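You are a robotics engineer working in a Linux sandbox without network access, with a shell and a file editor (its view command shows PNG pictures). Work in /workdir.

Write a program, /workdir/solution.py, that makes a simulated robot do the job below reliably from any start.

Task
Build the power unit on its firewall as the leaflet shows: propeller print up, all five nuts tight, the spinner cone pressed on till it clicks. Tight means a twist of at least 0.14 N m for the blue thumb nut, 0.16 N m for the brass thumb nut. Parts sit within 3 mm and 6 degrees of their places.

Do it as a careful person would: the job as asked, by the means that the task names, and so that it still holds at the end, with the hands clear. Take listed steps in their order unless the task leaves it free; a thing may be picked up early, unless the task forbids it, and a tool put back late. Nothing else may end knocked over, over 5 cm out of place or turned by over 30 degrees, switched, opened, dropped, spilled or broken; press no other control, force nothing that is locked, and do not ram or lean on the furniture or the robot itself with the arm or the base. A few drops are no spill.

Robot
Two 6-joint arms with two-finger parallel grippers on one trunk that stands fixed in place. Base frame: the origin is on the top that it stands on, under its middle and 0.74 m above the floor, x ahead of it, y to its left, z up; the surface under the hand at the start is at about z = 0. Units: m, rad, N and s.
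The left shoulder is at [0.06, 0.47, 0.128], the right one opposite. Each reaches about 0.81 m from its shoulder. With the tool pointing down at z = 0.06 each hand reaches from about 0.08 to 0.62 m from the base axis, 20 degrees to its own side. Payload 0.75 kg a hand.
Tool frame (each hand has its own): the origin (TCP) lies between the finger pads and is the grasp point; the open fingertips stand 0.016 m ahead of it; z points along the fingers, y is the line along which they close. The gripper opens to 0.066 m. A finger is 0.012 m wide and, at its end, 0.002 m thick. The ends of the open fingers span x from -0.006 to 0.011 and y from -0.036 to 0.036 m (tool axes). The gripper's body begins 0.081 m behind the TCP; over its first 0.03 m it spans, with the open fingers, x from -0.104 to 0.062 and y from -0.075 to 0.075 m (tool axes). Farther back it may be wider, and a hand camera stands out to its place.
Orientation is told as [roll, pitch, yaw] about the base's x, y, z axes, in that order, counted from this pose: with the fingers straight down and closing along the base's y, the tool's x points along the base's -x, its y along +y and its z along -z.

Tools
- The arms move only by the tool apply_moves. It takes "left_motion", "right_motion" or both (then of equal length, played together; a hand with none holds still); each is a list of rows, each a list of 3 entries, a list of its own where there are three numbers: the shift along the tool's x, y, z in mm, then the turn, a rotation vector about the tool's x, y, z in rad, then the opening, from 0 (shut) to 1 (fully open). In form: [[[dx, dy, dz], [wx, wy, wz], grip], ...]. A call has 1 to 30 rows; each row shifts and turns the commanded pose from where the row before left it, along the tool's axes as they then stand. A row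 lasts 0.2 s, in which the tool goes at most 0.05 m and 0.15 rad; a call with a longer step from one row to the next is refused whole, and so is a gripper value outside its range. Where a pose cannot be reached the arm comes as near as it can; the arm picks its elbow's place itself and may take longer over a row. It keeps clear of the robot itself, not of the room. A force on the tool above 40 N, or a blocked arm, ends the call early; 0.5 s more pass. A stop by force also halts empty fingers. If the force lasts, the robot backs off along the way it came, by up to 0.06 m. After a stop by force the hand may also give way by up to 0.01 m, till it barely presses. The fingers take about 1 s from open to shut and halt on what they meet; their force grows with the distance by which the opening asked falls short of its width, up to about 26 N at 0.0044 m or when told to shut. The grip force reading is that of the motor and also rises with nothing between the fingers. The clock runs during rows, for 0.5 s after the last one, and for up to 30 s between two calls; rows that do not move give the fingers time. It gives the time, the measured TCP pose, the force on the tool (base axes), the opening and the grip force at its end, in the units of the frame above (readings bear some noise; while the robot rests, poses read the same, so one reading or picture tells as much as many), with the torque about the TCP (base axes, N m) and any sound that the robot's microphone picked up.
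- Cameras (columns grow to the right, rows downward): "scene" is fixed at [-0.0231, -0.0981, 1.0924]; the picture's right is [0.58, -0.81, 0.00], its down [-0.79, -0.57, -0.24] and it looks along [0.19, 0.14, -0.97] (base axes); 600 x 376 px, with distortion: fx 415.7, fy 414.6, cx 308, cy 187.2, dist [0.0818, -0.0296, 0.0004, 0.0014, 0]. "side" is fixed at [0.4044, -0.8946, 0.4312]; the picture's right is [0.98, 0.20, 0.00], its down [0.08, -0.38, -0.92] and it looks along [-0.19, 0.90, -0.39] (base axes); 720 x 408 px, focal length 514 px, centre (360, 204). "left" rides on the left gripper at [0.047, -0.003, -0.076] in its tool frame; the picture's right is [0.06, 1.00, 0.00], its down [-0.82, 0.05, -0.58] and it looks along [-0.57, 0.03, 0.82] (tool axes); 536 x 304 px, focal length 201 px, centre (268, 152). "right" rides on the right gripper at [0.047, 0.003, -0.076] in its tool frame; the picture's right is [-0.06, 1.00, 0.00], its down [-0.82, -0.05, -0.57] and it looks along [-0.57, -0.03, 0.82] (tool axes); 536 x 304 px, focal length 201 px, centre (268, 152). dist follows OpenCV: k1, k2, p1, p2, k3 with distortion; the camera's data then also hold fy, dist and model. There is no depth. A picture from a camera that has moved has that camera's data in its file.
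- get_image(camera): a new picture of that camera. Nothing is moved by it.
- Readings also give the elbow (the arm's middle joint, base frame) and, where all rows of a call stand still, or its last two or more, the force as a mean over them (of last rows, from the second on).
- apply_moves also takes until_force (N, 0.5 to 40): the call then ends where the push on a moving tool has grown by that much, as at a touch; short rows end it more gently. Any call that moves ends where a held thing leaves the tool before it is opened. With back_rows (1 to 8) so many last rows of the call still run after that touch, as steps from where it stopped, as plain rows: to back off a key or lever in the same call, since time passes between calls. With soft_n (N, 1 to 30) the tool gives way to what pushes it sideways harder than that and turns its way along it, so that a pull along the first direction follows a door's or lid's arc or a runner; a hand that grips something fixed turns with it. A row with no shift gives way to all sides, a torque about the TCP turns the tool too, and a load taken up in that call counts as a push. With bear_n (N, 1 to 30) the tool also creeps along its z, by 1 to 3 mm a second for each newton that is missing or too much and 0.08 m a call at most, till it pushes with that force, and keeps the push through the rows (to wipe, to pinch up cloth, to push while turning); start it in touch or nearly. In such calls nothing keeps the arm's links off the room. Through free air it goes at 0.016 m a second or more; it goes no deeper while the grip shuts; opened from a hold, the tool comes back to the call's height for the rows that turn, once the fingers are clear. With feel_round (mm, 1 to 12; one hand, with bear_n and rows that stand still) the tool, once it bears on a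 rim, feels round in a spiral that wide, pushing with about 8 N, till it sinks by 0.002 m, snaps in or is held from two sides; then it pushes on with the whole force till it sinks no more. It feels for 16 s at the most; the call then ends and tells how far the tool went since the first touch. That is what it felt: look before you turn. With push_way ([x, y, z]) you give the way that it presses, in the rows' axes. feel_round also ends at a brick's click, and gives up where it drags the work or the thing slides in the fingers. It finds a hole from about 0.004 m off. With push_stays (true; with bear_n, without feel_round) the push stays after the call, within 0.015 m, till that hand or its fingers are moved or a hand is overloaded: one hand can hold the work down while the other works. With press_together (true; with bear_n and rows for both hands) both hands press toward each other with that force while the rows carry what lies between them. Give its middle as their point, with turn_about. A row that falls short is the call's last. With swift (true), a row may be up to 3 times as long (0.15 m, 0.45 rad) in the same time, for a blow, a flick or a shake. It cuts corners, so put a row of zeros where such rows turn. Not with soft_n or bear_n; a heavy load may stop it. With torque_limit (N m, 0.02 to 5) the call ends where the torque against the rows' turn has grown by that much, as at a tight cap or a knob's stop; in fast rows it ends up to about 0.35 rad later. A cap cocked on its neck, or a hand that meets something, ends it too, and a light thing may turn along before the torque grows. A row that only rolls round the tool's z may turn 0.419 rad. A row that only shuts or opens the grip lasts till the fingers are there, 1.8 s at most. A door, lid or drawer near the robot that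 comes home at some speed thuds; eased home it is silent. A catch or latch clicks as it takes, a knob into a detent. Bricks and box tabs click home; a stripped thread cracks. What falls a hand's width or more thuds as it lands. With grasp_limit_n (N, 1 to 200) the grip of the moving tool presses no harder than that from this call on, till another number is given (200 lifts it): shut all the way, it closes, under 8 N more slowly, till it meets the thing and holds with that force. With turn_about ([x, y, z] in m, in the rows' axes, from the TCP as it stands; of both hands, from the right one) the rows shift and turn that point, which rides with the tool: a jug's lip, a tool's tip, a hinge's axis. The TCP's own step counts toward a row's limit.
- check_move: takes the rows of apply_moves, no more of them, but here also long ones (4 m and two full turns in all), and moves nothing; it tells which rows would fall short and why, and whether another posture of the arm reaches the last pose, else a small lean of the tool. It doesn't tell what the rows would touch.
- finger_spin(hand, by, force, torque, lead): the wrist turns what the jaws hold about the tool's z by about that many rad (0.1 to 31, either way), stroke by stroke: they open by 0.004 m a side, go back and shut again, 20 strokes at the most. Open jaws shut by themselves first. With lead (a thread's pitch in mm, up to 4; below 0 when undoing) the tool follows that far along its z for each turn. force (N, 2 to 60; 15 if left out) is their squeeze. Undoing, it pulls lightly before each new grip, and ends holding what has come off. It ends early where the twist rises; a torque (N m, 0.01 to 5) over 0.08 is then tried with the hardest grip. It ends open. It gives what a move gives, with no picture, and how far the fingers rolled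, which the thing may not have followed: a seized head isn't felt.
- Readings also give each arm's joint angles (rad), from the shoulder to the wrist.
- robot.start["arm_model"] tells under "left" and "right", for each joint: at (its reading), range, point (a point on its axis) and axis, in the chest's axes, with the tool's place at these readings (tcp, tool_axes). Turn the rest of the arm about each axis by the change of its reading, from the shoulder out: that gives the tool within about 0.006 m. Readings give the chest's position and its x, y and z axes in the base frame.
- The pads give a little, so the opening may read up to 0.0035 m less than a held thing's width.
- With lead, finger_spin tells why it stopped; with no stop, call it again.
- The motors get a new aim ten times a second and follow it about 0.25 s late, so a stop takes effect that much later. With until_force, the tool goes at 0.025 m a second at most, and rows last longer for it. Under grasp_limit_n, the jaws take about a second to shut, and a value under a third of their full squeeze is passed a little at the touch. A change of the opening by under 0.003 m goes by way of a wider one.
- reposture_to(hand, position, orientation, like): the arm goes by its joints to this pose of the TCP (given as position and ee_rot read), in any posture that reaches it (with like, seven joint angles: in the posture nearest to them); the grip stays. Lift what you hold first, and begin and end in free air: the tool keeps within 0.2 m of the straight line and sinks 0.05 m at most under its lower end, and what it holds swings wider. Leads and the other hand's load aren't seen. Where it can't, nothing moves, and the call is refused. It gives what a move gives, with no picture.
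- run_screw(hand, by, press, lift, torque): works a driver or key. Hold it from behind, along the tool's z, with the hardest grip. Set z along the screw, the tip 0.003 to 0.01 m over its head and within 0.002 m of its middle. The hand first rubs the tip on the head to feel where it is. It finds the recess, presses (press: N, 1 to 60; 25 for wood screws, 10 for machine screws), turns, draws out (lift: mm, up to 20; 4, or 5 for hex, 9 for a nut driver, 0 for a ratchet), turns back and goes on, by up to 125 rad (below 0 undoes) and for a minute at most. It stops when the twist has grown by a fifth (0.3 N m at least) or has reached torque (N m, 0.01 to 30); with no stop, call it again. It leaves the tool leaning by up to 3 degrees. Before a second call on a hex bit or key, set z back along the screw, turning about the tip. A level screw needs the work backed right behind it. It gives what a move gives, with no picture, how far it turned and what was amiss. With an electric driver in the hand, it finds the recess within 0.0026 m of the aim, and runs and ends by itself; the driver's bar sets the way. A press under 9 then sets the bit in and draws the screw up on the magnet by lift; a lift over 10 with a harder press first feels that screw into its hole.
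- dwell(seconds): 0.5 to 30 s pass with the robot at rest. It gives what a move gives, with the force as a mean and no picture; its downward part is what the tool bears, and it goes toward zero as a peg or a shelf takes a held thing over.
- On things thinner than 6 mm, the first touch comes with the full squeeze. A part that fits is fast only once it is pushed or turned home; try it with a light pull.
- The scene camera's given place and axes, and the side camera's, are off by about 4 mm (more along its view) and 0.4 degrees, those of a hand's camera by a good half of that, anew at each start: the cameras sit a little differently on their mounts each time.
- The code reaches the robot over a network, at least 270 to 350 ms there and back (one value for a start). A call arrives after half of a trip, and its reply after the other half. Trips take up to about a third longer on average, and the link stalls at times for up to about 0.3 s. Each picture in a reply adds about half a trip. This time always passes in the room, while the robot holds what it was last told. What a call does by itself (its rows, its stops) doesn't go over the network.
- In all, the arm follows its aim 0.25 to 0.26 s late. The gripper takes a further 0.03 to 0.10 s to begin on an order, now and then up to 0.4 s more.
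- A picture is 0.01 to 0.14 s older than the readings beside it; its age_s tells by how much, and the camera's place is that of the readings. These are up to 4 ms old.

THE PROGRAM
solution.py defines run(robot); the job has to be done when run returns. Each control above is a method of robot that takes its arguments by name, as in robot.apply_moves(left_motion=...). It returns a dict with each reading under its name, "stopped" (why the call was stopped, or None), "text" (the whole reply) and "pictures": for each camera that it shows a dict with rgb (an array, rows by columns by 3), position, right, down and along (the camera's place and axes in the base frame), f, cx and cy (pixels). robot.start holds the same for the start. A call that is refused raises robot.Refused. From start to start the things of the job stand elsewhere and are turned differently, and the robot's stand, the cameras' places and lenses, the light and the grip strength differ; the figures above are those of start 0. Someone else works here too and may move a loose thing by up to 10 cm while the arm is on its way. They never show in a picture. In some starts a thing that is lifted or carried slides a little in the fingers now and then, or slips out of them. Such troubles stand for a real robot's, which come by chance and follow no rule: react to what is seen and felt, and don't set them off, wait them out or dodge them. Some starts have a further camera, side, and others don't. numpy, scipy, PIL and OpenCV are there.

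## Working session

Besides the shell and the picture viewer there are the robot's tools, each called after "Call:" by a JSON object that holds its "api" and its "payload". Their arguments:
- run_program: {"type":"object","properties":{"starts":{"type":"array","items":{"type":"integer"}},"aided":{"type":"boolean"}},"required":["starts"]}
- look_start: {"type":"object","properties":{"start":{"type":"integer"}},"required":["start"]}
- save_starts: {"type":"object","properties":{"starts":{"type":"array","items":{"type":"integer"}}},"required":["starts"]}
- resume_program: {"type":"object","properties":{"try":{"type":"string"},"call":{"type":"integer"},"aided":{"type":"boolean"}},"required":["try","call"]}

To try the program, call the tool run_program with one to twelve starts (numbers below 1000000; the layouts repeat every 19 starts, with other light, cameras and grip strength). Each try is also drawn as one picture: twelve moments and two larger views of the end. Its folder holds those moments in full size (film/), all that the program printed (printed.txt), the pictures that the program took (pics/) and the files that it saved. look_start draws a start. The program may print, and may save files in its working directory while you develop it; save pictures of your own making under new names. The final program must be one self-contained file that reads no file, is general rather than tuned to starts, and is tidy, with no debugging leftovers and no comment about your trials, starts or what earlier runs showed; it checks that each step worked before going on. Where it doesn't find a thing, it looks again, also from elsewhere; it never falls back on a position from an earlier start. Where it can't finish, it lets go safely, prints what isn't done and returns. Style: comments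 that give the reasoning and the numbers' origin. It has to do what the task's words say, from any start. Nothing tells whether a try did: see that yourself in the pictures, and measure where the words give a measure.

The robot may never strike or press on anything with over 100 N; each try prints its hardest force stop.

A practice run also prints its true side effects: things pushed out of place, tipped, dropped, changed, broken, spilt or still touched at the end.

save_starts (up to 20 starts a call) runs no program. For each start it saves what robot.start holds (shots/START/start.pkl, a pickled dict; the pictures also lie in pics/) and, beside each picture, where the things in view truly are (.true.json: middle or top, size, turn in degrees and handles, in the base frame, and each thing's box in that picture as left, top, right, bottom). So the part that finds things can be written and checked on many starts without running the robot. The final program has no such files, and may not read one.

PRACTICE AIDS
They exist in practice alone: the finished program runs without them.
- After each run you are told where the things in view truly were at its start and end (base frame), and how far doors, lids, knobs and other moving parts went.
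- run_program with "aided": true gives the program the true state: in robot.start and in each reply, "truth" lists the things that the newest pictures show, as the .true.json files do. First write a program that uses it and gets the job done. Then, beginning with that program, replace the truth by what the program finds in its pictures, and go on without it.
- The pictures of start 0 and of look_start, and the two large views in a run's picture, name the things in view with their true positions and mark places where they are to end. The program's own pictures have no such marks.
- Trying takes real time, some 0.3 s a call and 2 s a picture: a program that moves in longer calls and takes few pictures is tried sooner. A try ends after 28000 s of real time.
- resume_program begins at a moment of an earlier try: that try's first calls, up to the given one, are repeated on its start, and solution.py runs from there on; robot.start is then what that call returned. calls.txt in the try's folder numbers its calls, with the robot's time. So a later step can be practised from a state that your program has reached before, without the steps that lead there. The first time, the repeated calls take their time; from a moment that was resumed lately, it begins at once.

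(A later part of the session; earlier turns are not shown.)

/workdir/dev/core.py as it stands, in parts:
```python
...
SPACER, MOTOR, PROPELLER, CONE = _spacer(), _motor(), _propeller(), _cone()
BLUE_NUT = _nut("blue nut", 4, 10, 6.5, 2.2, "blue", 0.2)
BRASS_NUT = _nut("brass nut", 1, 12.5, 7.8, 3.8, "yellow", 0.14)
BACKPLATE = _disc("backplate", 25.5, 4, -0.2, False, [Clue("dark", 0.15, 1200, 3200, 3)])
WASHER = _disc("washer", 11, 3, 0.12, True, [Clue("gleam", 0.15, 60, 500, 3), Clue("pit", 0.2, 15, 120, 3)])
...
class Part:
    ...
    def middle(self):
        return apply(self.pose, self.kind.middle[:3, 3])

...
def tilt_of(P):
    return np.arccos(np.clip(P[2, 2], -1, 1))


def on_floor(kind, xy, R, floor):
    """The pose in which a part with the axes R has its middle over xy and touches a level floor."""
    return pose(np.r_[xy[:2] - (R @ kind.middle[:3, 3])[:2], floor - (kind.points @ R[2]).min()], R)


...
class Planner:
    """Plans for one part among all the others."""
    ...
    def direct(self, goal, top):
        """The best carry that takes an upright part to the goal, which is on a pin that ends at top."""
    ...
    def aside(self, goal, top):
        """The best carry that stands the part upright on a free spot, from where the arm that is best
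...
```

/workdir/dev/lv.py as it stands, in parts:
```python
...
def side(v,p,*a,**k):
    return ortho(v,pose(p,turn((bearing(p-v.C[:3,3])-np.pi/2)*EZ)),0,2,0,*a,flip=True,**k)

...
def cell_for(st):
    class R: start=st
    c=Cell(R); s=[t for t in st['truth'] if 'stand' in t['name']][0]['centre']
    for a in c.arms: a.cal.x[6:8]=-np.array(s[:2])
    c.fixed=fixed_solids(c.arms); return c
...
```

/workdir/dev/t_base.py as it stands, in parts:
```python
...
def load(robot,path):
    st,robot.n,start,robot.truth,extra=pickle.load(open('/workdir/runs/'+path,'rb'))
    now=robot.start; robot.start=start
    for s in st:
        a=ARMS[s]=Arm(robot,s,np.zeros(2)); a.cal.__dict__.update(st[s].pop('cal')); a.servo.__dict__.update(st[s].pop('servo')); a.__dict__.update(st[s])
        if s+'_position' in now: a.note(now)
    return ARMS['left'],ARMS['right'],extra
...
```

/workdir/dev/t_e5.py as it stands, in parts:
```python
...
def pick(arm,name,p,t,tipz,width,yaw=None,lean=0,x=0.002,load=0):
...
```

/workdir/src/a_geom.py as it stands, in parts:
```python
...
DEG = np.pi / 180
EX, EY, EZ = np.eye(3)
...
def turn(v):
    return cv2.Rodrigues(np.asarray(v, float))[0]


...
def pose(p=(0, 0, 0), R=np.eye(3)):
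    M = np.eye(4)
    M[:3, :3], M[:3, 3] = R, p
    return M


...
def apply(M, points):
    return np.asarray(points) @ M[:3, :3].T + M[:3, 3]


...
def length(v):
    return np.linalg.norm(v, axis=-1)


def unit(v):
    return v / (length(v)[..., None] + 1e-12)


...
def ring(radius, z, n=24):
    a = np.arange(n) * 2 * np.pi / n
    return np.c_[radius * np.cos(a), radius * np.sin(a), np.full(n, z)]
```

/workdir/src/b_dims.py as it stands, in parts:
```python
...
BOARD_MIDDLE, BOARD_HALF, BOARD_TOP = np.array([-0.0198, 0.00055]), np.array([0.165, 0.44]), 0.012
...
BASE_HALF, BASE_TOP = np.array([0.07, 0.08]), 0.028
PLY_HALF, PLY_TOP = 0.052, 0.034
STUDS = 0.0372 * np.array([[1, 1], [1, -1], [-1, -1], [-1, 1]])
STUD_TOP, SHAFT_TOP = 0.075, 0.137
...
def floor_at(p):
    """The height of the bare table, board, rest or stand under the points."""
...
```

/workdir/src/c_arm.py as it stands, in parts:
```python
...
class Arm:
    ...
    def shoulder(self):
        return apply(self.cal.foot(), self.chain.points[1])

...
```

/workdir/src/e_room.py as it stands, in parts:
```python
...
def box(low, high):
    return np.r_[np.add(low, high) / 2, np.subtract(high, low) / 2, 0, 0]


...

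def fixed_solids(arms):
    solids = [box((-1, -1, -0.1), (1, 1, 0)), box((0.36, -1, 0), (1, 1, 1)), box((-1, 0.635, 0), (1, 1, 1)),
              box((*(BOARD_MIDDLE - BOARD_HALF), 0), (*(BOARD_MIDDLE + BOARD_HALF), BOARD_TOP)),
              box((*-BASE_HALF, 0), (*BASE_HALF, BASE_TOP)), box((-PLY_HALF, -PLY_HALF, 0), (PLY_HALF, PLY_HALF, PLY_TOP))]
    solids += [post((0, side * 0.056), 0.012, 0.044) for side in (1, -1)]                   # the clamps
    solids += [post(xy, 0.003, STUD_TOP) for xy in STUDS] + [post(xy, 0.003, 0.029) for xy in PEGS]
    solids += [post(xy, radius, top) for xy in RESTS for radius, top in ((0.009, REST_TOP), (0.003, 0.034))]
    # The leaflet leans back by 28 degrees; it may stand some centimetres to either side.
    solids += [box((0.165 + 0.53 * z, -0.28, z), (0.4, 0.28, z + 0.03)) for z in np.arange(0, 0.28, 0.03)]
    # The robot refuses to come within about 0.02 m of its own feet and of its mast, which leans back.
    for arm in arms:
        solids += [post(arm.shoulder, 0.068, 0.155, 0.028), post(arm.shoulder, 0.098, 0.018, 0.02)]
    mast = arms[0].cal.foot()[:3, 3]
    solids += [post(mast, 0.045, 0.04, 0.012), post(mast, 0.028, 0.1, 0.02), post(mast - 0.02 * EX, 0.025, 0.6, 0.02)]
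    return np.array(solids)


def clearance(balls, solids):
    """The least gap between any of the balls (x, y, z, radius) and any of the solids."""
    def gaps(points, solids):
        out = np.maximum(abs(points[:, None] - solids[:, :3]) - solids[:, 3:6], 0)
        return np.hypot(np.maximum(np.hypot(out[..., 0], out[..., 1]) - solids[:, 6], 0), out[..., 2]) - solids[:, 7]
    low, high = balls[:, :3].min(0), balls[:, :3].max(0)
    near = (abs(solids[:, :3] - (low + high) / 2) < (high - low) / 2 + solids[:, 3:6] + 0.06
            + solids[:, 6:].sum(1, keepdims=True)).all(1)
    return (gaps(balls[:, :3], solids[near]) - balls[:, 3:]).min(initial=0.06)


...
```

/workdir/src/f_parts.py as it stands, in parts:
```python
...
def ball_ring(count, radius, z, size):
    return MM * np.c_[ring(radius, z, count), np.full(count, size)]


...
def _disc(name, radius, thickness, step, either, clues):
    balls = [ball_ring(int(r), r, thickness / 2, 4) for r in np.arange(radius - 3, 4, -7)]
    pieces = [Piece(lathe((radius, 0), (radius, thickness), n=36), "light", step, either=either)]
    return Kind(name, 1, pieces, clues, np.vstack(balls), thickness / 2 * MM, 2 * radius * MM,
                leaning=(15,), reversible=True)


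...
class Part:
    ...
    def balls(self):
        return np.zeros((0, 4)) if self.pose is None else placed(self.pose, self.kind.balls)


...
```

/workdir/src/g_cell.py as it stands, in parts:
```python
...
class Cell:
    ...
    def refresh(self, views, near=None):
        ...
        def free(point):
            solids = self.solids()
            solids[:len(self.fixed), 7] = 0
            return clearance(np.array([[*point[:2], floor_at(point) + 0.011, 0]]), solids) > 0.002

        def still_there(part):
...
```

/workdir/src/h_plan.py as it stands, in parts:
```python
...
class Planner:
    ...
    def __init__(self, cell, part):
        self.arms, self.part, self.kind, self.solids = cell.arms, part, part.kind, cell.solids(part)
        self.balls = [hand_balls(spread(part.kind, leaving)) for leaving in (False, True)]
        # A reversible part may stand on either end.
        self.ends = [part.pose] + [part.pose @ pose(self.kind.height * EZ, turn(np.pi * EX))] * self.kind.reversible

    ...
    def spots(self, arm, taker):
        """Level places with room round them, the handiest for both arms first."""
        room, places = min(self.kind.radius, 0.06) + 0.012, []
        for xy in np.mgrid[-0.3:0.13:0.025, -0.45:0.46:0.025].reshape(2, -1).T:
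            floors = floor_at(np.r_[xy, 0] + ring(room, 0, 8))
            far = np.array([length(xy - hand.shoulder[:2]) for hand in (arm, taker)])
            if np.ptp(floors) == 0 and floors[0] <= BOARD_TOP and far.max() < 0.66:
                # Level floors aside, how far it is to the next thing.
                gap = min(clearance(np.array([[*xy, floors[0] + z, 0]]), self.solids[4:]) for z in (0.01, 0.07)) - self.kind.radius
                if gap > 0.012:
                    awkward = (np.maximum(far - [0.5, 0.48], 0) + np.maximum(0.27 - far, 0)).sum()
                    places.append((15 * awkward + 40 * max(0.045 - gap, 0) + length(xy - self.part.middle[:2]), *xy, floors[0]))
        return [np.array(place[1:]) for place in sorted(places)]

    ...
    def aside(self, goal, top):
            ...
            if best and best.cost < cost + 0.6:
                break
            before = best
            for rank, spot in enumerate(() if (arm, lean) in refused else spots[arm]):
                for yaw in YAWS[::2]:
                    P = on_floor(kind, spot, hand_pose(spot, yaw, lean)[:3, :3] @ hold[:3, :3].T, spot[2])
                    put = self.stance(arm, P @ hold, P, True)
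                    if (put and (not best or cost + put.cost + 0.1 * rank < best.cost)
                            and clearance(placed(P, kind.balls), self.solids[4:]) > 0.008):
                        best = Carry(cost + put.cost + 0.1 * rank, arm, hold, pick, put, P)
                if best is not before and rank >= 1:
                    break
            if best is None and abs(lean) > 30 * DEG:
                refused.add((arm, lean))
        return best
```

```bash
cd /workdir && cat dev/lv.py dev/e1.py dev/t_dbg.py dev/fake.py dev/mk.py mont.py
```

```text
import sys; sys.path.insert(0,'/workdir/dev'); sys.path.insert(0,'/workdir')
from core import *
from mont import mont
import pickle
np.set_printoptions(precision=2,suppress=True,linewidth=220)
def views(run):
    st,LOG=pickle.load(open('/workdir/runs/'+run+'/log.pkl','rb'))
    out=[]
    for n,k,o in LOG:
        if n=='view':
            if 'png' in o['pic']: o['pic']['rgb']=cv2.imdecode(o['pic']['png'],1)
            v=View(o['pic'],o['C']); v.hide_fingers(o['tool'],o['opening']); v.truth=o.get('truth'); v.ok=o.get('ok'); v.__dict__.update(tag=o.get('tag',''),side=k,tool=o['tool'],opening=o['opening'],n=o.get('n'),other=o.get('other')); out.append(v)
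    return st,out
def bgr(v): return np.ascontiguousarray(v.rgb[...,::-1].astype(np.uint8))
def crop(v,p,half,size=240,gain=1):
    uv=v.project(np.array(p,float)); s=size/(2*half*v.f/max(((np.array(p)-v.C[:3,3])@v.C[:3,2]),0.02))
    A=np.array([[s,0,size/2-s*uv[0]],[0,s,size/2-s*uv[1]]])
    im=cv2.warpAffine(np.clip(bgr(v)*float(gain),0,255).astype(np.uint8),A,(size,size),flags=cv2.INTER_CUBIC)
    return im,A
def truths(st,name):
    s=[t for t in st['truth'] if 'stand' in t['name']][0]
    return [(np.array(t['centre'])-np.r_[s['centre'][:2],0],t) for t in st['truth'] if name in t['name']]
def ortho(v,T,a,b,c,ra,rb,s,step,gain=1.2,flip=False):
    A,B=np.meshgrid(np.arange(ra[0],ra[1],1/s),np.arange(rb[0],rb[1],1/s))
    if flip: B=B[::-1]
    P=np.zeros(A.shape+(3,)); P[...,a]=A*MM; P[...,b]=B*MM; P[...,3-a-b]=c*MM
    uv=v.project(apply(T,P)).astype(np.float32)
    im=np.clip(cv2.remap(v.rgb,uv,None,cv2.INTER_CUBIC)[...,::-1]*gain,0,255).astype(np.uint8).copy(); o=im.copy()
    for x in range(int(np.ceil(ra[0]/step))*step,ra[1],step):
        cv2.line(o,(int((x-ra[0])*s),0),(int((x-ra[0])*s),2000),(255,0,255) if x==0 else (0,200,0),1)
        for i in (im,o): cv2.putText(i,str(x),(int((x-ra[0])*s)+2,12),0,0.4,(255,0,0))
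    for x in range(int(np.ceil(rb[0]/step))*step,rb[1],step):
        y=int((x-rb[0])*s); y=im.shape[0]-1-y if flip else y
        cv2.line(o,(0,y),(2000,y),(255,0,255) if x==0 else (0,200,0),1)
        for i in (im,o): cv2.putText(i,str(x),(2,y-2),0,0.4,(255,0,0))
    return cv2.addWeighted(im,0.6,o,0.4,0)
def side(v,p,*a,**k):
    return ortho(v,pose(p,turn((bearing(p-v.C[:3,3])-np.pi/2)*EZ)),0,2,0,*a,flip=True,**k)

import glob
def runs(p): return sorted(r.split('/')[-1] for r in glob.glob('/workdir/runs/'+p+'*'))
def seen(st,v,name):
    s=[t for t in st['truth'] if 'stand' in t['name']][0]
    return [(np.array(t['centre'])-np.r_[s['centre'][:2],0],t) for t in v.truth if name in t['name']]
def cell_for(st):
    class R: start=st
    c=Cell(R); s=[t for t in st['truth'] if 'stand' in t['name']][0]['centre']
    for a in c.arms: a.cal.x[6:8]=-np.array(s[:2])
    c.fixed=fixed_solids(c.arms); return c
ALL=lambda: runs('013')+runs('014')
NAME={SPACER:'spacer',MOTOR:'electric',BLUE_NUT:'blue',BACKPLATE:'backplate',PROPELLER:'wooden',WASHER:'washer',BRASS_NUT:'brass',CONE:'cone'}
KN={v:k for k,v in NAME.items()}
def overlay(v,kind,P,half=None,size=200,text=''):
    im,A=crop(v,apply(P,kind.middle[:3,3]),half or max(kind.radius,kind.height/2)*1.6,size)
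    for piece,pts,uv,n in outline(kind,P,v):
        for p in (uv@A[:,:2].T+A[:,2]): cv2.circle(im,(int(p[0]*16),int(p[1]*16)),12,(0,255,0) if piece.face==0 else (255,0,255),-1,cv2.LINE_AA,4)
    cv2.putText(im,text,(2,12),0,0.4,(0,0,255)); return im
def closeups(st,V,kind):
    for i,v in enumerate(V[:-1]):
        if NAME[kind] in v.tag and v.tag.endswith('0') and V[i+1].tag.endswith('1'):
            c=seen(st,V[i+1],NAME[kind])
            if c: yield [v,V[i+1]],min(c,key=lambda c:length(v.project(c[0])-[268,90])+length(V[i+1].project(c[0])-[268,90]))
from lv import *
import time
out={}
for r in ALL()[int(sys.argv[1])::2]:
    st,V=views(r); c=cell_for(st); S=[v for v in V if v.tag=='survey 0']+[v for v in V if v.tag=='cal'][2:6]+[v for v in V if v.tag=='cal'][8:]; t0=time.process_time()
    c.refresh(S); m1=[p.kind.name for p in c.parts if p.pose is None]; t1=time.process_time()
    if m1: c.refresh(S+[v for v in V if v.tag=='survey 1'])
    bad=[]
    for p in c.parts:
        if p.pose is None: bad.append(p.kind.name+' missing'); continue
        e,t=min(((length(q-p.middle),t) for q,t in truths(st,NAME[p.kind])+sum([seen(st,v,NAME[p.kind]) for v in S],[])),key=lambda a:a[0])
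        if e>0.003 or abs(t['tilt']-tilt_of(p.pose)/DEG)>6: bad.append('%s err %.0f tilt %.0f/%d'%(p.kind.name,e/MM,tilt_of(p.pose)/DEG,t['tilt']))
    print(r[-2:],'pass1 missing',m1,'bad',bad,'%.0fs %.0fs'%(t1-t0,time.process_time()-t1),flush=True)
    for p in c.parts:
        if p.pose is not None:
            f=recognise(p.kind,p.middle,best_views(V,p.middle,3))
            if sureness(f)>SURE: p.pose=f.pose
    pickle.dump((st,[(p.kind.name,p.pose) for p in c.parts]),open('v/lay%d.pkl'%(int(r[-2:])%19),'wb'))
import pickle,time,os,sys,traceback
LOG=[]
START=int(os.getcwd().split('start')[-1]) if 'start' in os.getcwd() else -1
OUT=open('out.txt','w',buffering=1) if START>=0 else sys.stdout
SPY=[None]
def P(*a): print('%d %.0f %.0f'%(SPY[0].n,SPY[0].t,time.process_time()),*a,file=OUT)
class Spy:
    def __init__(s,r): s.r=r; s.start=r.start; s.Refused=r.Refused; s.n=0; s.t=0; s.truth=r.start.get('truth'); SPY[0]=s; s.last=None
    def __getattr__(s,n):
        def f(**k):
            o=getattr(s.r,n)(**k); s.n+=1; s.t=o.get('t',s.t); s.last=o
            LOG.append((n,k,{a:b for a,b in o.items() if a not in('pictures','truth')}))
            if o.get('truth'): s.truth=o['truth']
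            b=brief(o).split('|',1)
            if n!='get_image' and len(b)>1: P('   >>',b[1][:260])
            return o
        return f
def brief(r):
    return ' | '.join(l for l in r['text'].split('\n') if not l.startswith(('left_','right_','chest','left joints','right joints')))
TAG=['']
_look=Cell.look
def look(self,arm):
    k=len(arm.cal.sightings); pred=arm.cal.camera(arm.q)[0]
    view=_look(self,arm); d=difference(view.C,pred); pic=self.robot.last['pictures'][arm.side]
    if len(arm.cal.sightings)==k or abs(d[:3]).max()>0.001: P('   look',arm.side,len(arm.cal.sightings)>k,(d[:3]/MM).round(1),(d[3:]/DEG).round(2))
    pic=dict(pic); pic['png']=cv2.imencode('.png',pic.pop('rgb'))[1]
    LOG.append(('view',arm.side,dict(pic=pic,C=view.C,tool=view.tool,opening=arm.opening,tag=TAG[0] or sys._getframe(1).f_code.co_name,n=self.robot.n,truth=self.robot.last.get('truth'),ok=len(arm.cal.sightings)>k)))
    view.n=self.robot.n
    return view
Cell.look=look
def truths(robot,name,truth=None):
    st=[t for t in robot.start['truth'] if 'stand' in t['name']][0]
    return [(np.array(t['centre'])-np.r_[st['centre'][:2],0],t) for t in (truth or robot.start['truth']) if name in t['name']]
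def run(robot):
    robot=Spy(robot); np.set_printoptions(suppress=True,linewidth=200)
    try: go(robot)
    except Exception: P(traceback.format_exc()); print('CRASH')
    finally: P('END'); pickle.dump((robot.start,LOG),open('log.pkl','wb'))
"""Dry run without pictures: a play-model arm, to catch plain errors and reach problems."""
import sys,pickle,json,glob,numpy as np,faulthandler; faulthandler.dump_traceback_later(280,exit=True)
sys.path.insert(0,'/workdir')
import solution as S
class Fake:
    Refused=type('Refused',(Exception,),{})
    def __init__(s,n):
        s.start=pickle.load(open(f'/workdir/shots/{n}/start.pkl','rb')); s.t=0
        s.start['truth']=json.load(open(glob.glob(f'/workdir/shots/{n}/pics/*scene*.true.json')[0]))['things']
        s.ch={k:S.Chain(s.start,k) for k in('left','right')}; s.q={k:np.array(s.start[k+'_joint angles'])[S.Chain.MOVING] for k in s.ch}
        s.M={k:s.ch[k].forward(s.q[k]) for k in s.ch}; s.g={k:.066 for k in s.ch}
    def apply_moves(s,**k):
        text=''
        for side,ch in s.ch.items():
            for d,w,g in k.get(side+'_motion',[]):
                assert np.linalg.norm(d)<=50 and (np.linalg.norm(w)<=0.15 or (not any(d) and not any(w[:2]) and abs(w[2])<0.419)),(d,w)
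                s.M[side]=s.M[side]@S.pose(np.array(d)*1e-3,S.turn(w)); c=ch.solve(s.M[side],s.q[side]); s.g[side]=g*.066; s.t+=.2
                if c is None or c[2]<0.25: text='out of reach'; print('REACH'); continue
                r=np.linalg.norm((ch.links(c)[1][5]-ch.points[1])[:2]); h=np.array([1,6.4+27*r,7,.6,3.5,1.5])*1e-3; m=np.array([0,-13*r,-2,0,0,0])*1e-3
                s.q[side]=np.clip(s.q[side],c-m-h,c-m+h); s.c=c
        o=dict(stopped=None,text=text,t=s.t); s.t+=.85
        for side,ch in s.ch.items():
            q=s.q[side]; F,pts,ax=ch.links(q); R=F[:3,:3]@S.DOWN.T; c=ch.solve(s.M[side],q); tq=-((q if c is None else c)-q)*S.Servo.SPRING
            o.update({side+'_position':F[:3,3],side+'_ee_rot':[np.arctan2(R[2,1],R[2,2]),-np.arcsin(R[2,0]),np.arctan2(R[1,0],R[0,0])],side+'_joint angles':np.insert(q,2,0),side+'_opening':s.g[side],side+'_grasp_force':0,
              side+'_force':np.linalg.solve(np.cross(ax[:3],pts[4]-pts[:3]),tq[:3]).round(1).tolist(),side+'_torque':np.linalg.solve(ax[3:],tq[3:]).round(2).tolist()})
        return o
if __name__=='__main__':
    f=Fake(int(sys.argv[1])); c=[t['centre'] for t in f.start['truth'] if 'stand' in t['name']][0]
    def look(self,arm): arm.cal.x[6:8]=-np.array(c[:2]); arm.cal.sightings.append(0)
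    S.Cell.look=look; S.pickle=type('p',(),{'dump':lambda *a:None}); S.run(f); print('time',f.t)
import sys,glob
parts=sorted(glob.glob('/workdir/src/*.py'))
txt=''.join(open(p).read() for p in parts)
open('/workdir/dev/core.py','w').write(txt)
if len(sys.argv)>1: txt+=''.join(open(a).read() for a in sys.argv[1:])
open('/workdir/solution.py','w').write(txt.rstrip()+'\n')
import sys,cv2,numpy as np
def mont(files,out,cols=2,scale=1.5,rot=False,crop=None):
    ims=[]
    for f in files:
        im=cv2.imread(f) if isinstance(f,str) else f
        if crop: im=im[crop[1]:crop[3],crop[0]:crop[2]]
        if rot: im=im[::-1,::-1]
        im=cv2.resize(im,None,fx=scale,fy=scale,interpolation=cv2.INTER_CUBIC)
        if isinstance(f,str): cv2.putText(im,f.split('/')[-1][:-4],(3,14),0,0.5,(0,0,255),1)
        ims.append(im)
    h=max(i.shape[0] for i in ims); w=max(i.shape[1] for i in ims)
    ims=[np.pad(i,((0,h-i.shape[0]),(0,w-i.shape[1]),(0,0))) for i in ims]
    while len(ims)%cols: ims.append(ims[0]*0)
    cv2.imwrite(out,np.vstack([np.hstack(ims[i:i+cols]) for i in range(0,len(ims),cols)]))
if __name__=='__main__':
    import argparse
    a=argparse.ArgumentParser(); a.add_argument('f',nargs='+'); a.add_argument('-o',default='v/m.png'); a.add_argument('-c',type=int,default=2); a.add_argument('-s',type=float,default=1.5); a.add_argument('-r',action='store_true'); a.add_argument('--crop',type=lambda s:[int(x) for x in s.split(',')])
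    a=a.parse_args(); mont(a.f,a.o,a.c,a.s,a.r,a.crop)
```

View /workdir/start0/pics/000_scene.png

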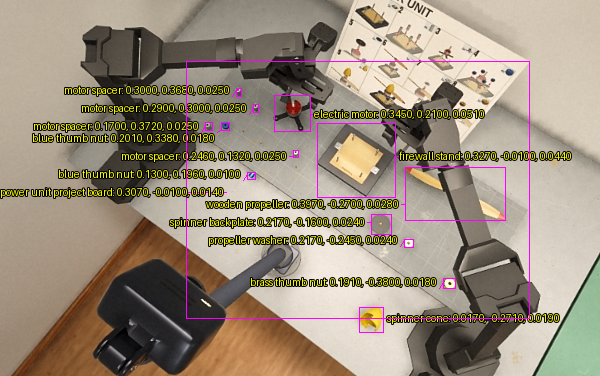

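```bash
cd /workdir && cat dev/t_e5.py dev/t_e6.py; ls runs
```

```text
def grip_pose(tip,yaw,lean=0,x=0.002):
    return hand_pose(tip,yaw,lean)@pose([-x,0,-0.016])
def now(robot,name,p):
    c=truths(robot,name,robot.truth)
    return min(c,key=lambda c:length(c[0][:2]-p[:2])) if c else None
def tell(robot,name,p):
    c=now(robot,name,np.r_[p[:2],0]); P('      ',name,c and (c[0].round(4),c[1]['yaw'],c[1]['tilt'],c[1]['foot_top_z']))
def need(arm,p,el=0.6):
    for lean in range(0,50):
        q=arm.joints(grip_pose(p,bearing(p-arm.shoulder),lean*DEG))
        if q is not None and q[2]>el: return lean*DEG
def perr(arm,point,target,tag):
    P(arm.robot.n,'   perr',tag,((apply(arm.tool,point)-target)*1e3).round(1),'tilt',(swing(arm.want[:3,2],arm.tool[:3,2])[:2]/DEG).round(1),'F',arm.force,arm.reply['stopped'] or '')
def pick(arm,name,p,t,tipz,width,yaw=None,lean=0,x=0.002,load=0):
    robot=arm.robot
    for k in range(3):
        y=bearing(p-arm.shoulder) if yaw is None else yaw(t)
        foot=t['foot_top_z'][0]; top=t['foot_top_z'][1]
        G=grip_pose([*p[:2],foot+tipz],y,lean,x); arm.lean=lean; arm.want=G
        up=raised(G,top+0.02-foot-tipz)
        if k==0:
            to(arm,raised(up,max(0.02,0.18-up[2,3]) if arm.joints(raised(up,max(0,0.18-up[2,3]))) is not None else 0.02)); arm.set_grip(width)
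        arm.line(up); err(arm,up,'up'); look(arm,'pre '+name)
        n=now(robot,name,p) or (p,t)
        moved=length(n[0]-p)>0.002; p,t=n
        if not moved: break
    tip=np.array([x,0,0.016]); goal=apply(G,tip)
    arm.glide(tip,goal+0.006*EZ,0.008); perr(arm,tip,goal+0.006*EZ,'g1'); arm.glide(tip,goal); perr(arm,tip,goal,'g2')
    arm.set_grip(0); err(arm,G,'shut'); arm.servo.add_load(load)
    H=inverse(arm.tool)@pose([*p[:2],foot],turn(t['yaw']*DEG*EZ)); P('held',name,H[:3,3]*1e3,'force',arm.reply[arm.side+'_grasp_force'])
    H[1,3]=0 if lean==0 else H[1,3]
    arm.line(raised(G,0.03),raised(G,0.17-foot) if arm.joints(raised(G,0.17-foot)) is not None else raised(G,0.1-foot)); look(arm,'lift '+name)
    return H
def onto(arm,name,H,xy,top,seat,yaw=None,release=0.03,load=0):
    robot=arm.robot
    if yaw is None: yaw=bearing(np.r_[xy,0]-arm.shoulder)
    def at(z):
        M=hand_pose([0,0,0],yaw,arm.lean); M[:3,3]=np.r_[xy,z]-M[:3,:3]@H[:3,3]; return M
    to(arm,at(top+0.026)); look(arm,'over '+name); arm.want=at(0); pt=H[:3,3]
    arm.line(at(top+0.012)); err(arm,at(top+0.012),'z12')
    for z in (0.007,0.003):
        g=np.r_[xy,min(top+z,apply(arm.tool,pt)[2]-0.001)]; arm.glide(pt,g); perr(arm,pt,g,'z%.3f'%z)
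    look(arm,'near '+name)
    if seat is None: return at
    for z in ([top-0.008,seat] if seat<top-0.009 else [seat]):
        g=np.r_[xy,z]; arm.glide(pt,g,free=False); perr(arm,pt,g,'z%.3f'%z)
        if apply(arm.tool,pt)[2]-z>0.004:
            look(arm,'stuck '+name)
            arm.send([arm.servo.command]*3,bear_n=3,feel_round=3); P(brief(arm.reply)); perr(arm,pt,g,'felt')
    look(arm,'in '+name)
    if release:
        arm.rest_at(arm.tool); arm.set_grip(release); arm.servo.add_load(-load); arm.line(raised(arm.tool,top+0.04-arm.tool[2,3])); look(arm,'after '+name)
        tell(robot,name,xy)
    return at
def twist(arm): return float(arm.torque@read_pose(arm.reply,arm.side)[:3,2])
def screw(arm,name,xy,z,pitch,width):
    robot=arm.robot; tip=np.array([0,0,0.016])
    def say(tag): P(robot.n,'   ',tag,'tip',((apply(arm.tool,tip)-np.r_[xy,0])*1e3).round(1),'want z %.1f'%(z*1e3),'roll %.2f'%arm.rolled,'tw %.3f'%twist(arm),'F',arm.force,'open',arm.opening,brief(arm.reply))
    def hold():
        arm.rest_at(hand_pose([*xy,z+0.016],yaw_of(arm.tool)))
    say('start'); look(arm,'screw'); tell(robot,name,xy)
    for k in range(14):
        q0=arm.rolled; done=not arm.roll(2.8-arm.rolled,torque_limit=0.12); z-=(arm.rolled-q0)/2/np.pi*pitch; say('turn'); 
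        if k%2==0 or done: look(arm,'screw'); tell(robot,name,xy)
        if done: break
        hold(); arm.set_grip(width); arm.roll(-2.8-arm.rolled,torque_limit=0.2); say('back'); arm.set_grip(0)
    hold(); arm.set_grip(width); arm.roll(-0.9-arm.rolled); arm.set_grip(0); say('regrip')
    for k in range(8):
        arm.roll(0.06 if k<5 else 0.15,0.03); say('tighten')
    look(arm,'screw'); tell(robot,name,xy)
    arm.roll(-0.03); hold(); arm.set_grip(width+0.004); arm.line(raised(arm.tool,0.16-arm.tool[2,3]) if z<0.1 else raised(arm.tool,0.035)); look(arm,'screwed'); tell(robot,name,xy)
CUR=[None]
def choose(p,arm=None):
    arm=arm or min(ARMS.values(),key=lambda a:length((p-a.shoulder)[:2]))
    if CUR[0] and arm is not CUR[0]: CUR[0].line(raised(CUR[0].tool,0.01)); park(CUR[0])
    CUR[0]=arm; return arm
def free_yaw(robot,arm,p,r):
    c=np.array([-0.0198,0]); obs=[q[:2] for n in('spacer','nut','cone','electric') for q,t in truths(robot,n) if length(q[:2]-p[:2])>0.003]+[c+[-0.09,y] for y in(.12,.18,.24,.3)]
    out=bearing(p-arm.shoulder)
    return max(out+np.arange(-90,91,10)*DEG,key=lambda y:min(0.025,min(length(o-p[:2]-s*r*heading(y+np.pi/2)[:2]) for o in obs for s in(1,-1)))-0.001*abs(y-out))
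def stage1(robot,L,R):
    free=list(STUDS)
    for p,t in sorted(truths(robot,'spacer'),key=lambda c:-c[0][1]):
        arm=choose(p); xy=free.pop(int(np.argmax([s[1]*(1 if arm is L else -1) for s in free])))
        H=pick(arm,'spacer',p,t,0.011,0.03,lambda t:free_yaw(robot,arm,p,0.017),lean=need(arm,np.r_[xy,0.13])); onto(arm,'spacer',H,xy,0.075,0.035)
    p,t=truths(robot,'electric')[0]; arm=choose(p)
    want=bearing(-arm.shoulder); out=bearing(p-arm.shoulder)
    H=pick(arm,'electric',p,t,0.022,0.062,lambda t:out+wrap(t['yaw']*DEG-out,np.pi/2),load=2.3)
    rel=bearing((hand_pose([0,0,0],0)@H)[:3,0])
    onto(arm,'electric',H,np.zeros(2),0.075,0.059,yaw=want+wrap(-rel-want,np.pi/2),release=0.06,load=2.3)
    arm.line(raised(arm.tool,0.06)); look(arm,'motor'); save(robot,'motor')
def stage2(robot,L,R):
    for (p,t),xy in zip(sorted(truths(robot,'blue'),key=lambda c:-c[0][1]),STUDS[[3,0]]):
        arm=choose(p,L); H=pick(arm,'blue',p,t,0.004,0.036,lambda t:free_yaw(robot,arm,p,0.02),x=0)
        at=onto(arm,'blue',H,xy,0.075,0.067,release=0)
        screw(arm,'blue',xy,0.072,0.0008,0.025)
    save(robot,'nuts')
def stage3(robot,L,R):
    for name,tipz,w,seat,rel,yaw in [('backplate',-0.003,0.066,0.105,0.06,None),('wooden',0.002,0.04,0.107,0.035,1),('washer',-0.003,0.04,0.121,0.035,None)]:
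        p,t=truths(robot,name)[0]; arm=choose(p,R); out=bearing(p-arm.shoulder)
        H=pick(arm,name,p,t,tipz,w,(lambda t:out+wrap(t['yaw']*DEG-out,np.pi)) if yaw else None,lean=0 if yaw else need(arm,np.array([0,0,0.165])),x=0.003)
        onto(arm,name,H,np.zeros(2),0.137,seat,yaw=np.pi/2 if yaw else None,release=rel)
    save(robot,'washer')
    p,t=truths(robot,'brass')[0]; H=pick(R,'brass',p,t,0.004,0.04,x=0)
    onto(R,'brass',H,np.zeros(2),0.137,0.127,release=0); save(robot,'brass0',H)
    screw(R,'brass',np.zeros(2),apply(R.tool,[0,0,0.016])[2],0.00125,0.03)
    save(robot,'brass')
def go(robot):
    L,R=setup(robot)
    stage1(robot,L,R); stage2(robot,L,R); stage3(robot,L,R)
def check(arm,poses):
    rows=[];A=arm.servo.command
    for B in poses:
        rows.append([((B[:3,3]-A[:3,3])@A[:3,:3]/MM).tolist(),turn_of(A[:3,:3].T@B[:3,:3]).tolist(),arm.grip]); A=B
    return arm.robot.check_move(**{arm.side+'_motion':rows})
def go(robot):
    L,R,_=load(robot,'010_start8/ck_brass.pkl'); arm=R
    p,t=truths(robot,'cone')[0]; out=bearing(p-arm.shoulder); foot=t['foot_top_z'][0]
    arm.line(raised(arm.tool,0.02)); arm.set_grip(OPEN)
    to(arm,hand_pose([*(p[:2]+[0.1,0.05]),0.17],out))
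    rng=np.random.default_rng(0); sh=arm.chain.points[1]; data=[]
    for k in range(150):
        o=rng.uniform(0,0.8); r=rng.uniform(0.09,0.2); yaw=o+rng.uniform(-2.6,2.6); lean=rng.choice([0,0,rng.uniform(-0.6,0.6)]); z=rng.uniform(0.015,0.2)
        far=hand_pose([*(sh+0.3*heading(o))[:2],z+0.03],yaw,lean); near=hand_pose([*(sh+r*heading(o))[:2],z],yaw,lean)
        res=check(arm,[far,near]); data.append((far,near,res))
        if k<3: P(res)
    pickle.dump(data,open('check.pkl','wb'))
    def spy(yaw,back,z,lean):
        M=hand_pose(np.r_[(p-back*heading(yaw))[:2],z],yaw,lean*DEG)
        if arm.joints(M) is None: P('no',yaw,back); return
        to(arm,M); look(arm,'cone')
    H=pick(arm,'cone',p,t,0.012,0.066,lambda t:out+wrap(t['yaw']*DEG-out,np.pi),x=0.003,lean=-18*DEG)
    P('opening',arm.opening)
    xy=np.array([0.03,-0.22]); onto(arm,'cone',H,xy,0.02,0.012,yaw=np.pi/2,release=0.066); arm.line(raised(arm.tool,0.06)); look(arm)
    p,t=now(robot,'cone',np.r_[xy,0]); out=bearing(p-arm.shoulder)
    for dy,back,z,lean in ((-30,0.05,0.08,0),(0,0.03,0.08,25),(45,0.02,0.08,25),(90,0.05,0.09,0),(60,0.0,0.1,0)):
        spy(out+dy*DEG,back,z,lean)
    H=pick(arm,'cone',p,t,0.012,0.066,lambda t:out+wrap(t['yaw']*DEG-out,np.pi),x=0.003,lean=10*DEG)
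    P('opening',arm.opening); save(robot,'cone0',H)
    at=onto(arm,'cone',H,np.zeros(2),0.137,None,yaw=np.pi/2); pt=H[:3,3]
    for z in (0.128,0.122,0.118,0.114,0.111,0.108,0.105,0.102,0.099,0.096):
        g=np.r_[0,0,z]; ok=arm.glide(pt,g,free=False); perr(arm,pt,g,'z%.3f'%z); P(brief(arm.reply),arm.opening); look(arm,'press'); tell(robot,'cone',g)
        if not ok or 'click' in arm.reply['text'] or arm.force[2]>25: break
    save(robot,'cone1',H)
    if 'click' not in arm.reply['text']:
        for n in (10,20,30):
            arm.send([arm.servo.command]*8,bear_n=n); P(n,brief(arm.reply),arm.force); look(arm,'bear'); tell(robot,'cone',g)
            if 'click' in arm.reply['text']: break
    arm.rest_at(arm.tool); arm.set_grip(OPEN); arm.line(raised(arm.tool,0.04)); look(arm,'done'); tell(robot,'cone',g)
    park(arm); look(arm,'done')
002_start0
003_start0
003_start11
003_start3
003_start8
004_start0
004_start5
005_start1
005_start20
005_start39
006_start1
006_start20
006_start39
006_start58
007_start3
007_start8
008_start3
008_start8
009_start3
010_start3
010_start8
011_start8
012_start8
013_start19
013_start21
013_start22
013_start23
013_start24
013_start25
013_start26
013_start27
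013_start28
013_start29
013_start30
013_start31
014_start20
014_start32
014_start33
014_start34
014_start35
014_start36
014_start37
```

```bash
cd /workdir && cat > dev/e2.py <<'EOF'
from lv import *
import time
GO={SPACER:(PLY_TOP,STUD_TOP),MOTOR:(0.059,STUD_TOP),BLUE_NUT:(0.068,STUD_TOP),BACKPLATE:(0.103,SHAFT_TOP),PROPELLER:(0.107,SHAFT_TOP),WASHER:(0.118,SHAFT_TOP),BRASS_NUT:(0.129,SHAFT_TOP),CONE:(0.107,SHAFT_TOP)}
def desc(c):
    M=c.pick.M; N=c.put.M
    ln=lambda M: np.arccos(-M[2,2])/DEG
    return '%s c%.1f lean %.0f/%.0f'%(c.arm.side[0],c.cost,ln(M),ln(N))
for L in map(int,sys.argv[1:]):
    st,ps=pickle.load(open('v/lay%d.pkl'%L,'rb')); c=cell_for(st)
    for p,(n,P) in zip(c.parts,ps): p.pose=P
    t0=time.process_time(); out=[]
    for kind in GO:
        parts=[p for p in c.parts if p.kind is kind and p.pose is not None]
        bias=lambda xy: length(xy[:2]-c.arms[0].shoulder[:2])-length(xy[:2]-c.arms[1].shoulder[:2])
        parts.sort(key=lambda p:bias(p.middle)); xys=sorted(STUDS,key=bias) if kind.count==4 else [np.zeros(2)]
        for p,xy in zip(parts,xys):
            goal=pose(np.r_[xy,GO[kind][0]],turn(np.pi/2*EZ*(kind.symmetry==2))); s=kind.name[:5]
            for k in range(4):
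                pl=Planner(c,p); d=pl.direct(goal,GO[kind][1])
                if d:
                    if k or d.cost>2.5: out.append(s+' '+desc(d))
                    break
                a=pl.aside(goal,GO[kind][1])
                if a is None: out.append(s+' STUCK tilt %.0f at %s'%(tilt_of(p.pose)/DEG,p.middle.round(2))); break
                s+=' [tilt %.0f at %s aside %s -> %s tilt %.0f]'%(tilt_of(p.pose)/DEG,p.middle[:2].round(2),desc(a),a.goal[:2,3].round(2),tilt_of(a.goal)/DEG)
                P=a.goal; t=tilt_of(P); rest=min([0,*kind.resting],key=lambda r:abs(r*DEG-t))*DEG
                ax=unit(np.cross(EZ,P[:3,2])); p.pose=on_floor(kind,apply(P,kind.middle[:3,3]),turn(ax*(rest-t))@P[:3,:3],floor_at(P[:3,3]))
            else: out.append(s+' LOOP')
            p.pose=goal; p.fitted=True
    print(L,'%.0fs'%(time.process_time()-t0),*out,sep='\n   ',flush=True)
EOF
(timeout 550 python3 dev/e2.py 0 1 2 3 4 5 6 7 8 9 > v/p1.txt 2>&1 &  timeout 550 python3 dev/e2.py 10 11 12 13 14 15 16 17 18 > v/p2.txt 2>&1; wait); cat v/p1.txt v/p2.txt
```

```text
0
   9s
   blue  [tilt 90 at [-0.2   0.21] aside l c4.1 lean 45/41 -> [-0.22 -0.02] tilt 4] r c0.2 lean 0/0
   prope STUCK tilt 0 at [ 0.07 -0.26  0.03]
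   cone [tilt 117 at [-0.31 -0.26] aside r c5.1 lean 45/60 -> [-0.31 -0.18] tilt 12] r c0.8 lean 6/6
1
   10s
   prope STUCK tilt 0 at [ 0.07 -0.26  0.03]
2
   12s
   prope STUCK tilt 0 at [ 0.07 -0.26  0.03]
   cone [tilt 18 at [-0.09 -0.45] aside r c2.4 lean 23/41 -> [-0.  -0.4] tilt 0] r c0.8 lean 6/6
3
   8s
   prope STUCK tilt 0 at [ 0.07 -0.26  0.03]
4
   10s
   blue  [tilt 52 at [-0.19  0.34] aside l c9.7 lean 30/8 -> [-0.04  0.27] tilt 90] [tilt 90 at [-0.05  0.28] aside l c5.2 lean 23/52 -> [-0.02  0.28] tilt 15] l c0.0 lean 0/0
   prope STUCK tilt 0 at [ 0.07 -0.26  0.03]
5
   8s
   space [tilt 90 at [-0.2  -0.06] aside r c3.2 lean 45/45 -> [-0.22 -0.05] tilt 0] r c0.0 lean 0/0
   prope STUCK tilt 0 at [ 0.07 -0.26  0.03]
   cone [tilt 116 at [-0.33 -0.24] aside r c4.5 lean 45/60 -> [-0.31 -0.12] tilt 11] r c0.3 lean 0/0
6
   12s
   motor STUCK tilt 7 at [-0.22 -0.02  0.05]
   blue  [tilt 48 at [0.09 0.45] aside l c2.4 lean 30/19 -> [0.02 0.4 ] tilt 0] l c0.0 lean 0/0
   prope STUCK tilt 0 at [ 0.07 -0.26  0.03]
7
   10s
   prope STUCK tilt 0 at [ 0.07 -0.26  0.03]
8
   9s
   prope STUCK tilt 0 at [ 0.07 -0.26  0.03]
   cone r c2.9 lean 18/18
9
   11s
   motor STUCK tilt 8 at [-0.21  0.11  0.05]
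   blue  l c3.1 lean 36/36
   prope STUCK tilt 0 at [ 0.07 -0.26  0.03]
10
   9s
   blue  [tilt 90 at [0.16 0.36] aside l c7.6 lean 0/0 -> [0.09 0.38] tilt 90] [tilt 90 at [0.1  0.38] aside l c3.1 lean 45/41 -> [0.1  0.37] tilt 4] l c0.0 lean 0/0
   prope STUCK tilt 0 at [ 0.07 -0.26  0.03]
   cone [tilt 118 at [-0.33 -0.18] aside r c5.2 lean 60/45 -> [-0.13 -0.05] tilt 13] l c0.1 lean 0/0
11
   10s
   prope STUCK tilt 0 at [ 0.07 -0.26  0.03]
12
   12s
   blue  [tilt 180 at [-0.21  0.33] aside l c11.2 lean 38/52 -> [-0.16  0.05] tilt 90] [tilt 90 at [-0.15  0.05] aside r c4.0 lean 23/56 -> [-0.13  0.  ] tilt 11] r c0.1 lean 0/0
   blue  l c3.1 lean 36/36
   prope STUCK tilt 0 at [ 0.07 -0.26  0.03]
13
   10s
   blue  [tilt 32 at [0.15 0.32] aside l c2.8 lean 8/38 -> [0.1  0.33] tilt 2] l c0.0 lean 0/0
   blue  [tilt 48 at [-0.19  0.1 ] aside l c2.4 lean 38/11 -> [-0.15  0.07] tilt 1] l c0.1 lean 0/0
   prope STUCK tilt 0 at [ 0.07 -0.26  0.03]
   brass r c2.6 lean 30/30
   cone [tilt 118 at [-0.31 -0.16] aside r c5.1 lean 45/56 -> [-0.24 -0.08] tilt 17] l c0.2 lean 0/0
14
   10s
   prope STUCK tilt 0 at [ 0.07 -0.26  0.03]
15
   10s
   space [tilt 90 at [-0.2   0.12] aside l c3.6 lean 38/52 -> [-0.22  0.13] tilt 0] l c0.2 lean 0/0
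   prope STUCK tilt 0 at [ 0.07 -0.26  0.03]
   cone r c3.3 lean 36/36
16
   8s
   prope STUCK tilt 0 at [ 0.07 -0.26  0.03]
   cone [tilt 118 at [ 0.06 -0.56] aside r c5.0 lean 45/60 -> [ 0.05 -0.41] tilt 13] r c0.7 lean 6/6
17
   8s
   prope STUCK tilt 0 at [ 0.07 -0.26  0.03]
   cone r c2.9 lean 24/24
18
   8s
   blue  l c3.1 lean 36/36
   prope STUCK tilt 0 at [ 0.07 -0.26  0.03]
```

```bash
cd /workdir && python3 - <<'EOF'
import re
def sub(f,a,b):
    s=open(f).read(); assert a in s,(f,a); open(f,'w').write(s.replace(a,b))
sub('src/f_parts.py','ball_ring(int(r), r, thickness / 2, 4)','ball_ring(int(r), r, thickness - 4, 4)')
sub('src/g_cell.py','''            solids = self.solids()
            solids[:len(self.fixed), 7] = 0
            return clearance(np.array([[*point[:2], floor_at(point) + 0.011, 0]]), solids) > 0.002
''','''            solids = self.solids()
            solids[:len(self.fixed), 7] = 0
            return clearance(np.array([[*point[:2], floor_at(point) + 0.011, 0]]), solids[FLOORS:]) > 0.002
''')
sub('src/e_room.py','''def fixed_solids(arms):
    solids = [box((-1, -1, -0.1), (1, 1, 0)), box((0.36, -1, 0), (1, 1, 1)), box((-1, 0.635, 0), (1, 1, 1)),
              box((*(BOARD_MIDDLE - BOARD_HALF), 0), (*(BOARD_MIDDLE + BOARD_HALF), BOARD_TOP)),
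              box((*-BASE_HALF, 0), (*BASE_HALF, BASE_TOP)), box((-PLY_HALF, -PLY_HALF, 0), (PLY_HALF, PLY_HALF, PLY_TOP))]
''','''FLOORS = 4       # the first so many solids: the table, the board, the stand's base and the firewall


def fixed_solids(arms):
    solids = [box((-1, -1, -0.1), (1, 1, 0)), box((*(BOARD_MIDDLE - BOARD_HALF), 0), (*(BOARD_MIDDLE + BOARD_HALF), BOARD_TOP)),
              box((*-BASE_HALF, 0), (*BASE_HALF, BASE_TOP)), box((-PLY_HALF, -PLY_HALF, 0), (PLY_HALF, PLY_HALF, PLY_TOP))]
    solids += [box((0.36, -1, 0), (1, 1, 1)), box((-1, 0.635, 0), (1, 1, 1))]               # the walls
''')
sub('src/h_plan.py','''        room, places = min(self.kind.radius, 0.06) + 0.012, []''','''        radius, places = min(self.kind.radius, 0.06), []''')
sub('src/h_plan.py','ring(room, 0, 8))','ring(radius + 0.012, 0, 8))')
sub('src/h_plan.py','''                # Level floors aside, how far it is to the next thing.
                gap = min(clearance(np.array([[*xy, floors[0] + z, 0]]), self.solids[4:]) for z in (0.01, 0.07)) - self.kind.radius
''','''                gap = clearance(np.array([[*xy, floors[0] + z, radius] for z in (0.01, 0.07)]), self.standing)
''')
sub('src/h_plan.py','self.solids[4:]) > 0.008','self.standing) > 0.008')
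sub('src/h_plan.py','''        self.balls = [hand''','''        self.standing = self.solids[2:]      # all but the table and the board
        self.balls = [hand''')
sub('src/e_room.py','''    near = (abs(solids[:, :3] - (low + high) / 2) < (high - low) / 2 + solids[:, 3:6] + 0.06
''','''    near = (abs(solids[:, :3] - (low + high) / 2) < (high - low) / 2 + solids[:, 3:6] + 0.06 + balls[:, 3].max()
''')
EOF
python3 dev/mk.py; sed -i 's/for r in ALL()\[int(sys.argv\[1\])::2\]:/for r in (ALL()[int(sys.argv[1])::2] if len(sys.argv[1])==1 else [r for r in ALL() if r[-2:] in sys.argv[1:]]):/' dev/e1.py
(timeout 500 python3 dev/e1.py 0 > v/e10.txt 2>&1 & timeout 500 python3 dev/e1.py 1 > v/e11.txt 2>&1; wait); cat v/e10.txt v/e11.txt
```

```text
19 pass1 missing [] bad [] 5s 0s
22 pass1 missing [] bad [] 6s 0s
24 pass1 missing ['spacer'] bad ['spacer missing'] 8s 3s
26 pass1 missing [] bad [] 6s 0s
28 pass1 missing [] bad [] 6s 0s
30 pass1 missing [] bad [] 6s 0s
20 pass1 missing [] bad [] 6s 0s
33 pass1 missing ['spacer'] bad [] 8s 1s
35 pass1 missing ['cone'] bad [] 6s 0s
37 pass1 missing [] bad [] 6s 0s
21 pass1 missing [] bad [] 6s 0s
23 pass1 missing ['blue nut'] bad [] 6s 0s
25 pass1 missing [] bad [] 8s 0s
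27 pass1 missing [] bad [] 6s 0s
29 pass1 missing [] bad ['spacer err 15 tilt 0/0'] 6s 0s
31 pass1 missing [] bad [] 6s 0s
32 pass1 missing ['blue nut', 'spacer'] bad ['blue nut err 3 tilt 168/31'] 9s 2s
34 pass1 missing ['spacer'] bad [] 8s 1s
36 pass1 missing [] bad [] 6s 0s
```

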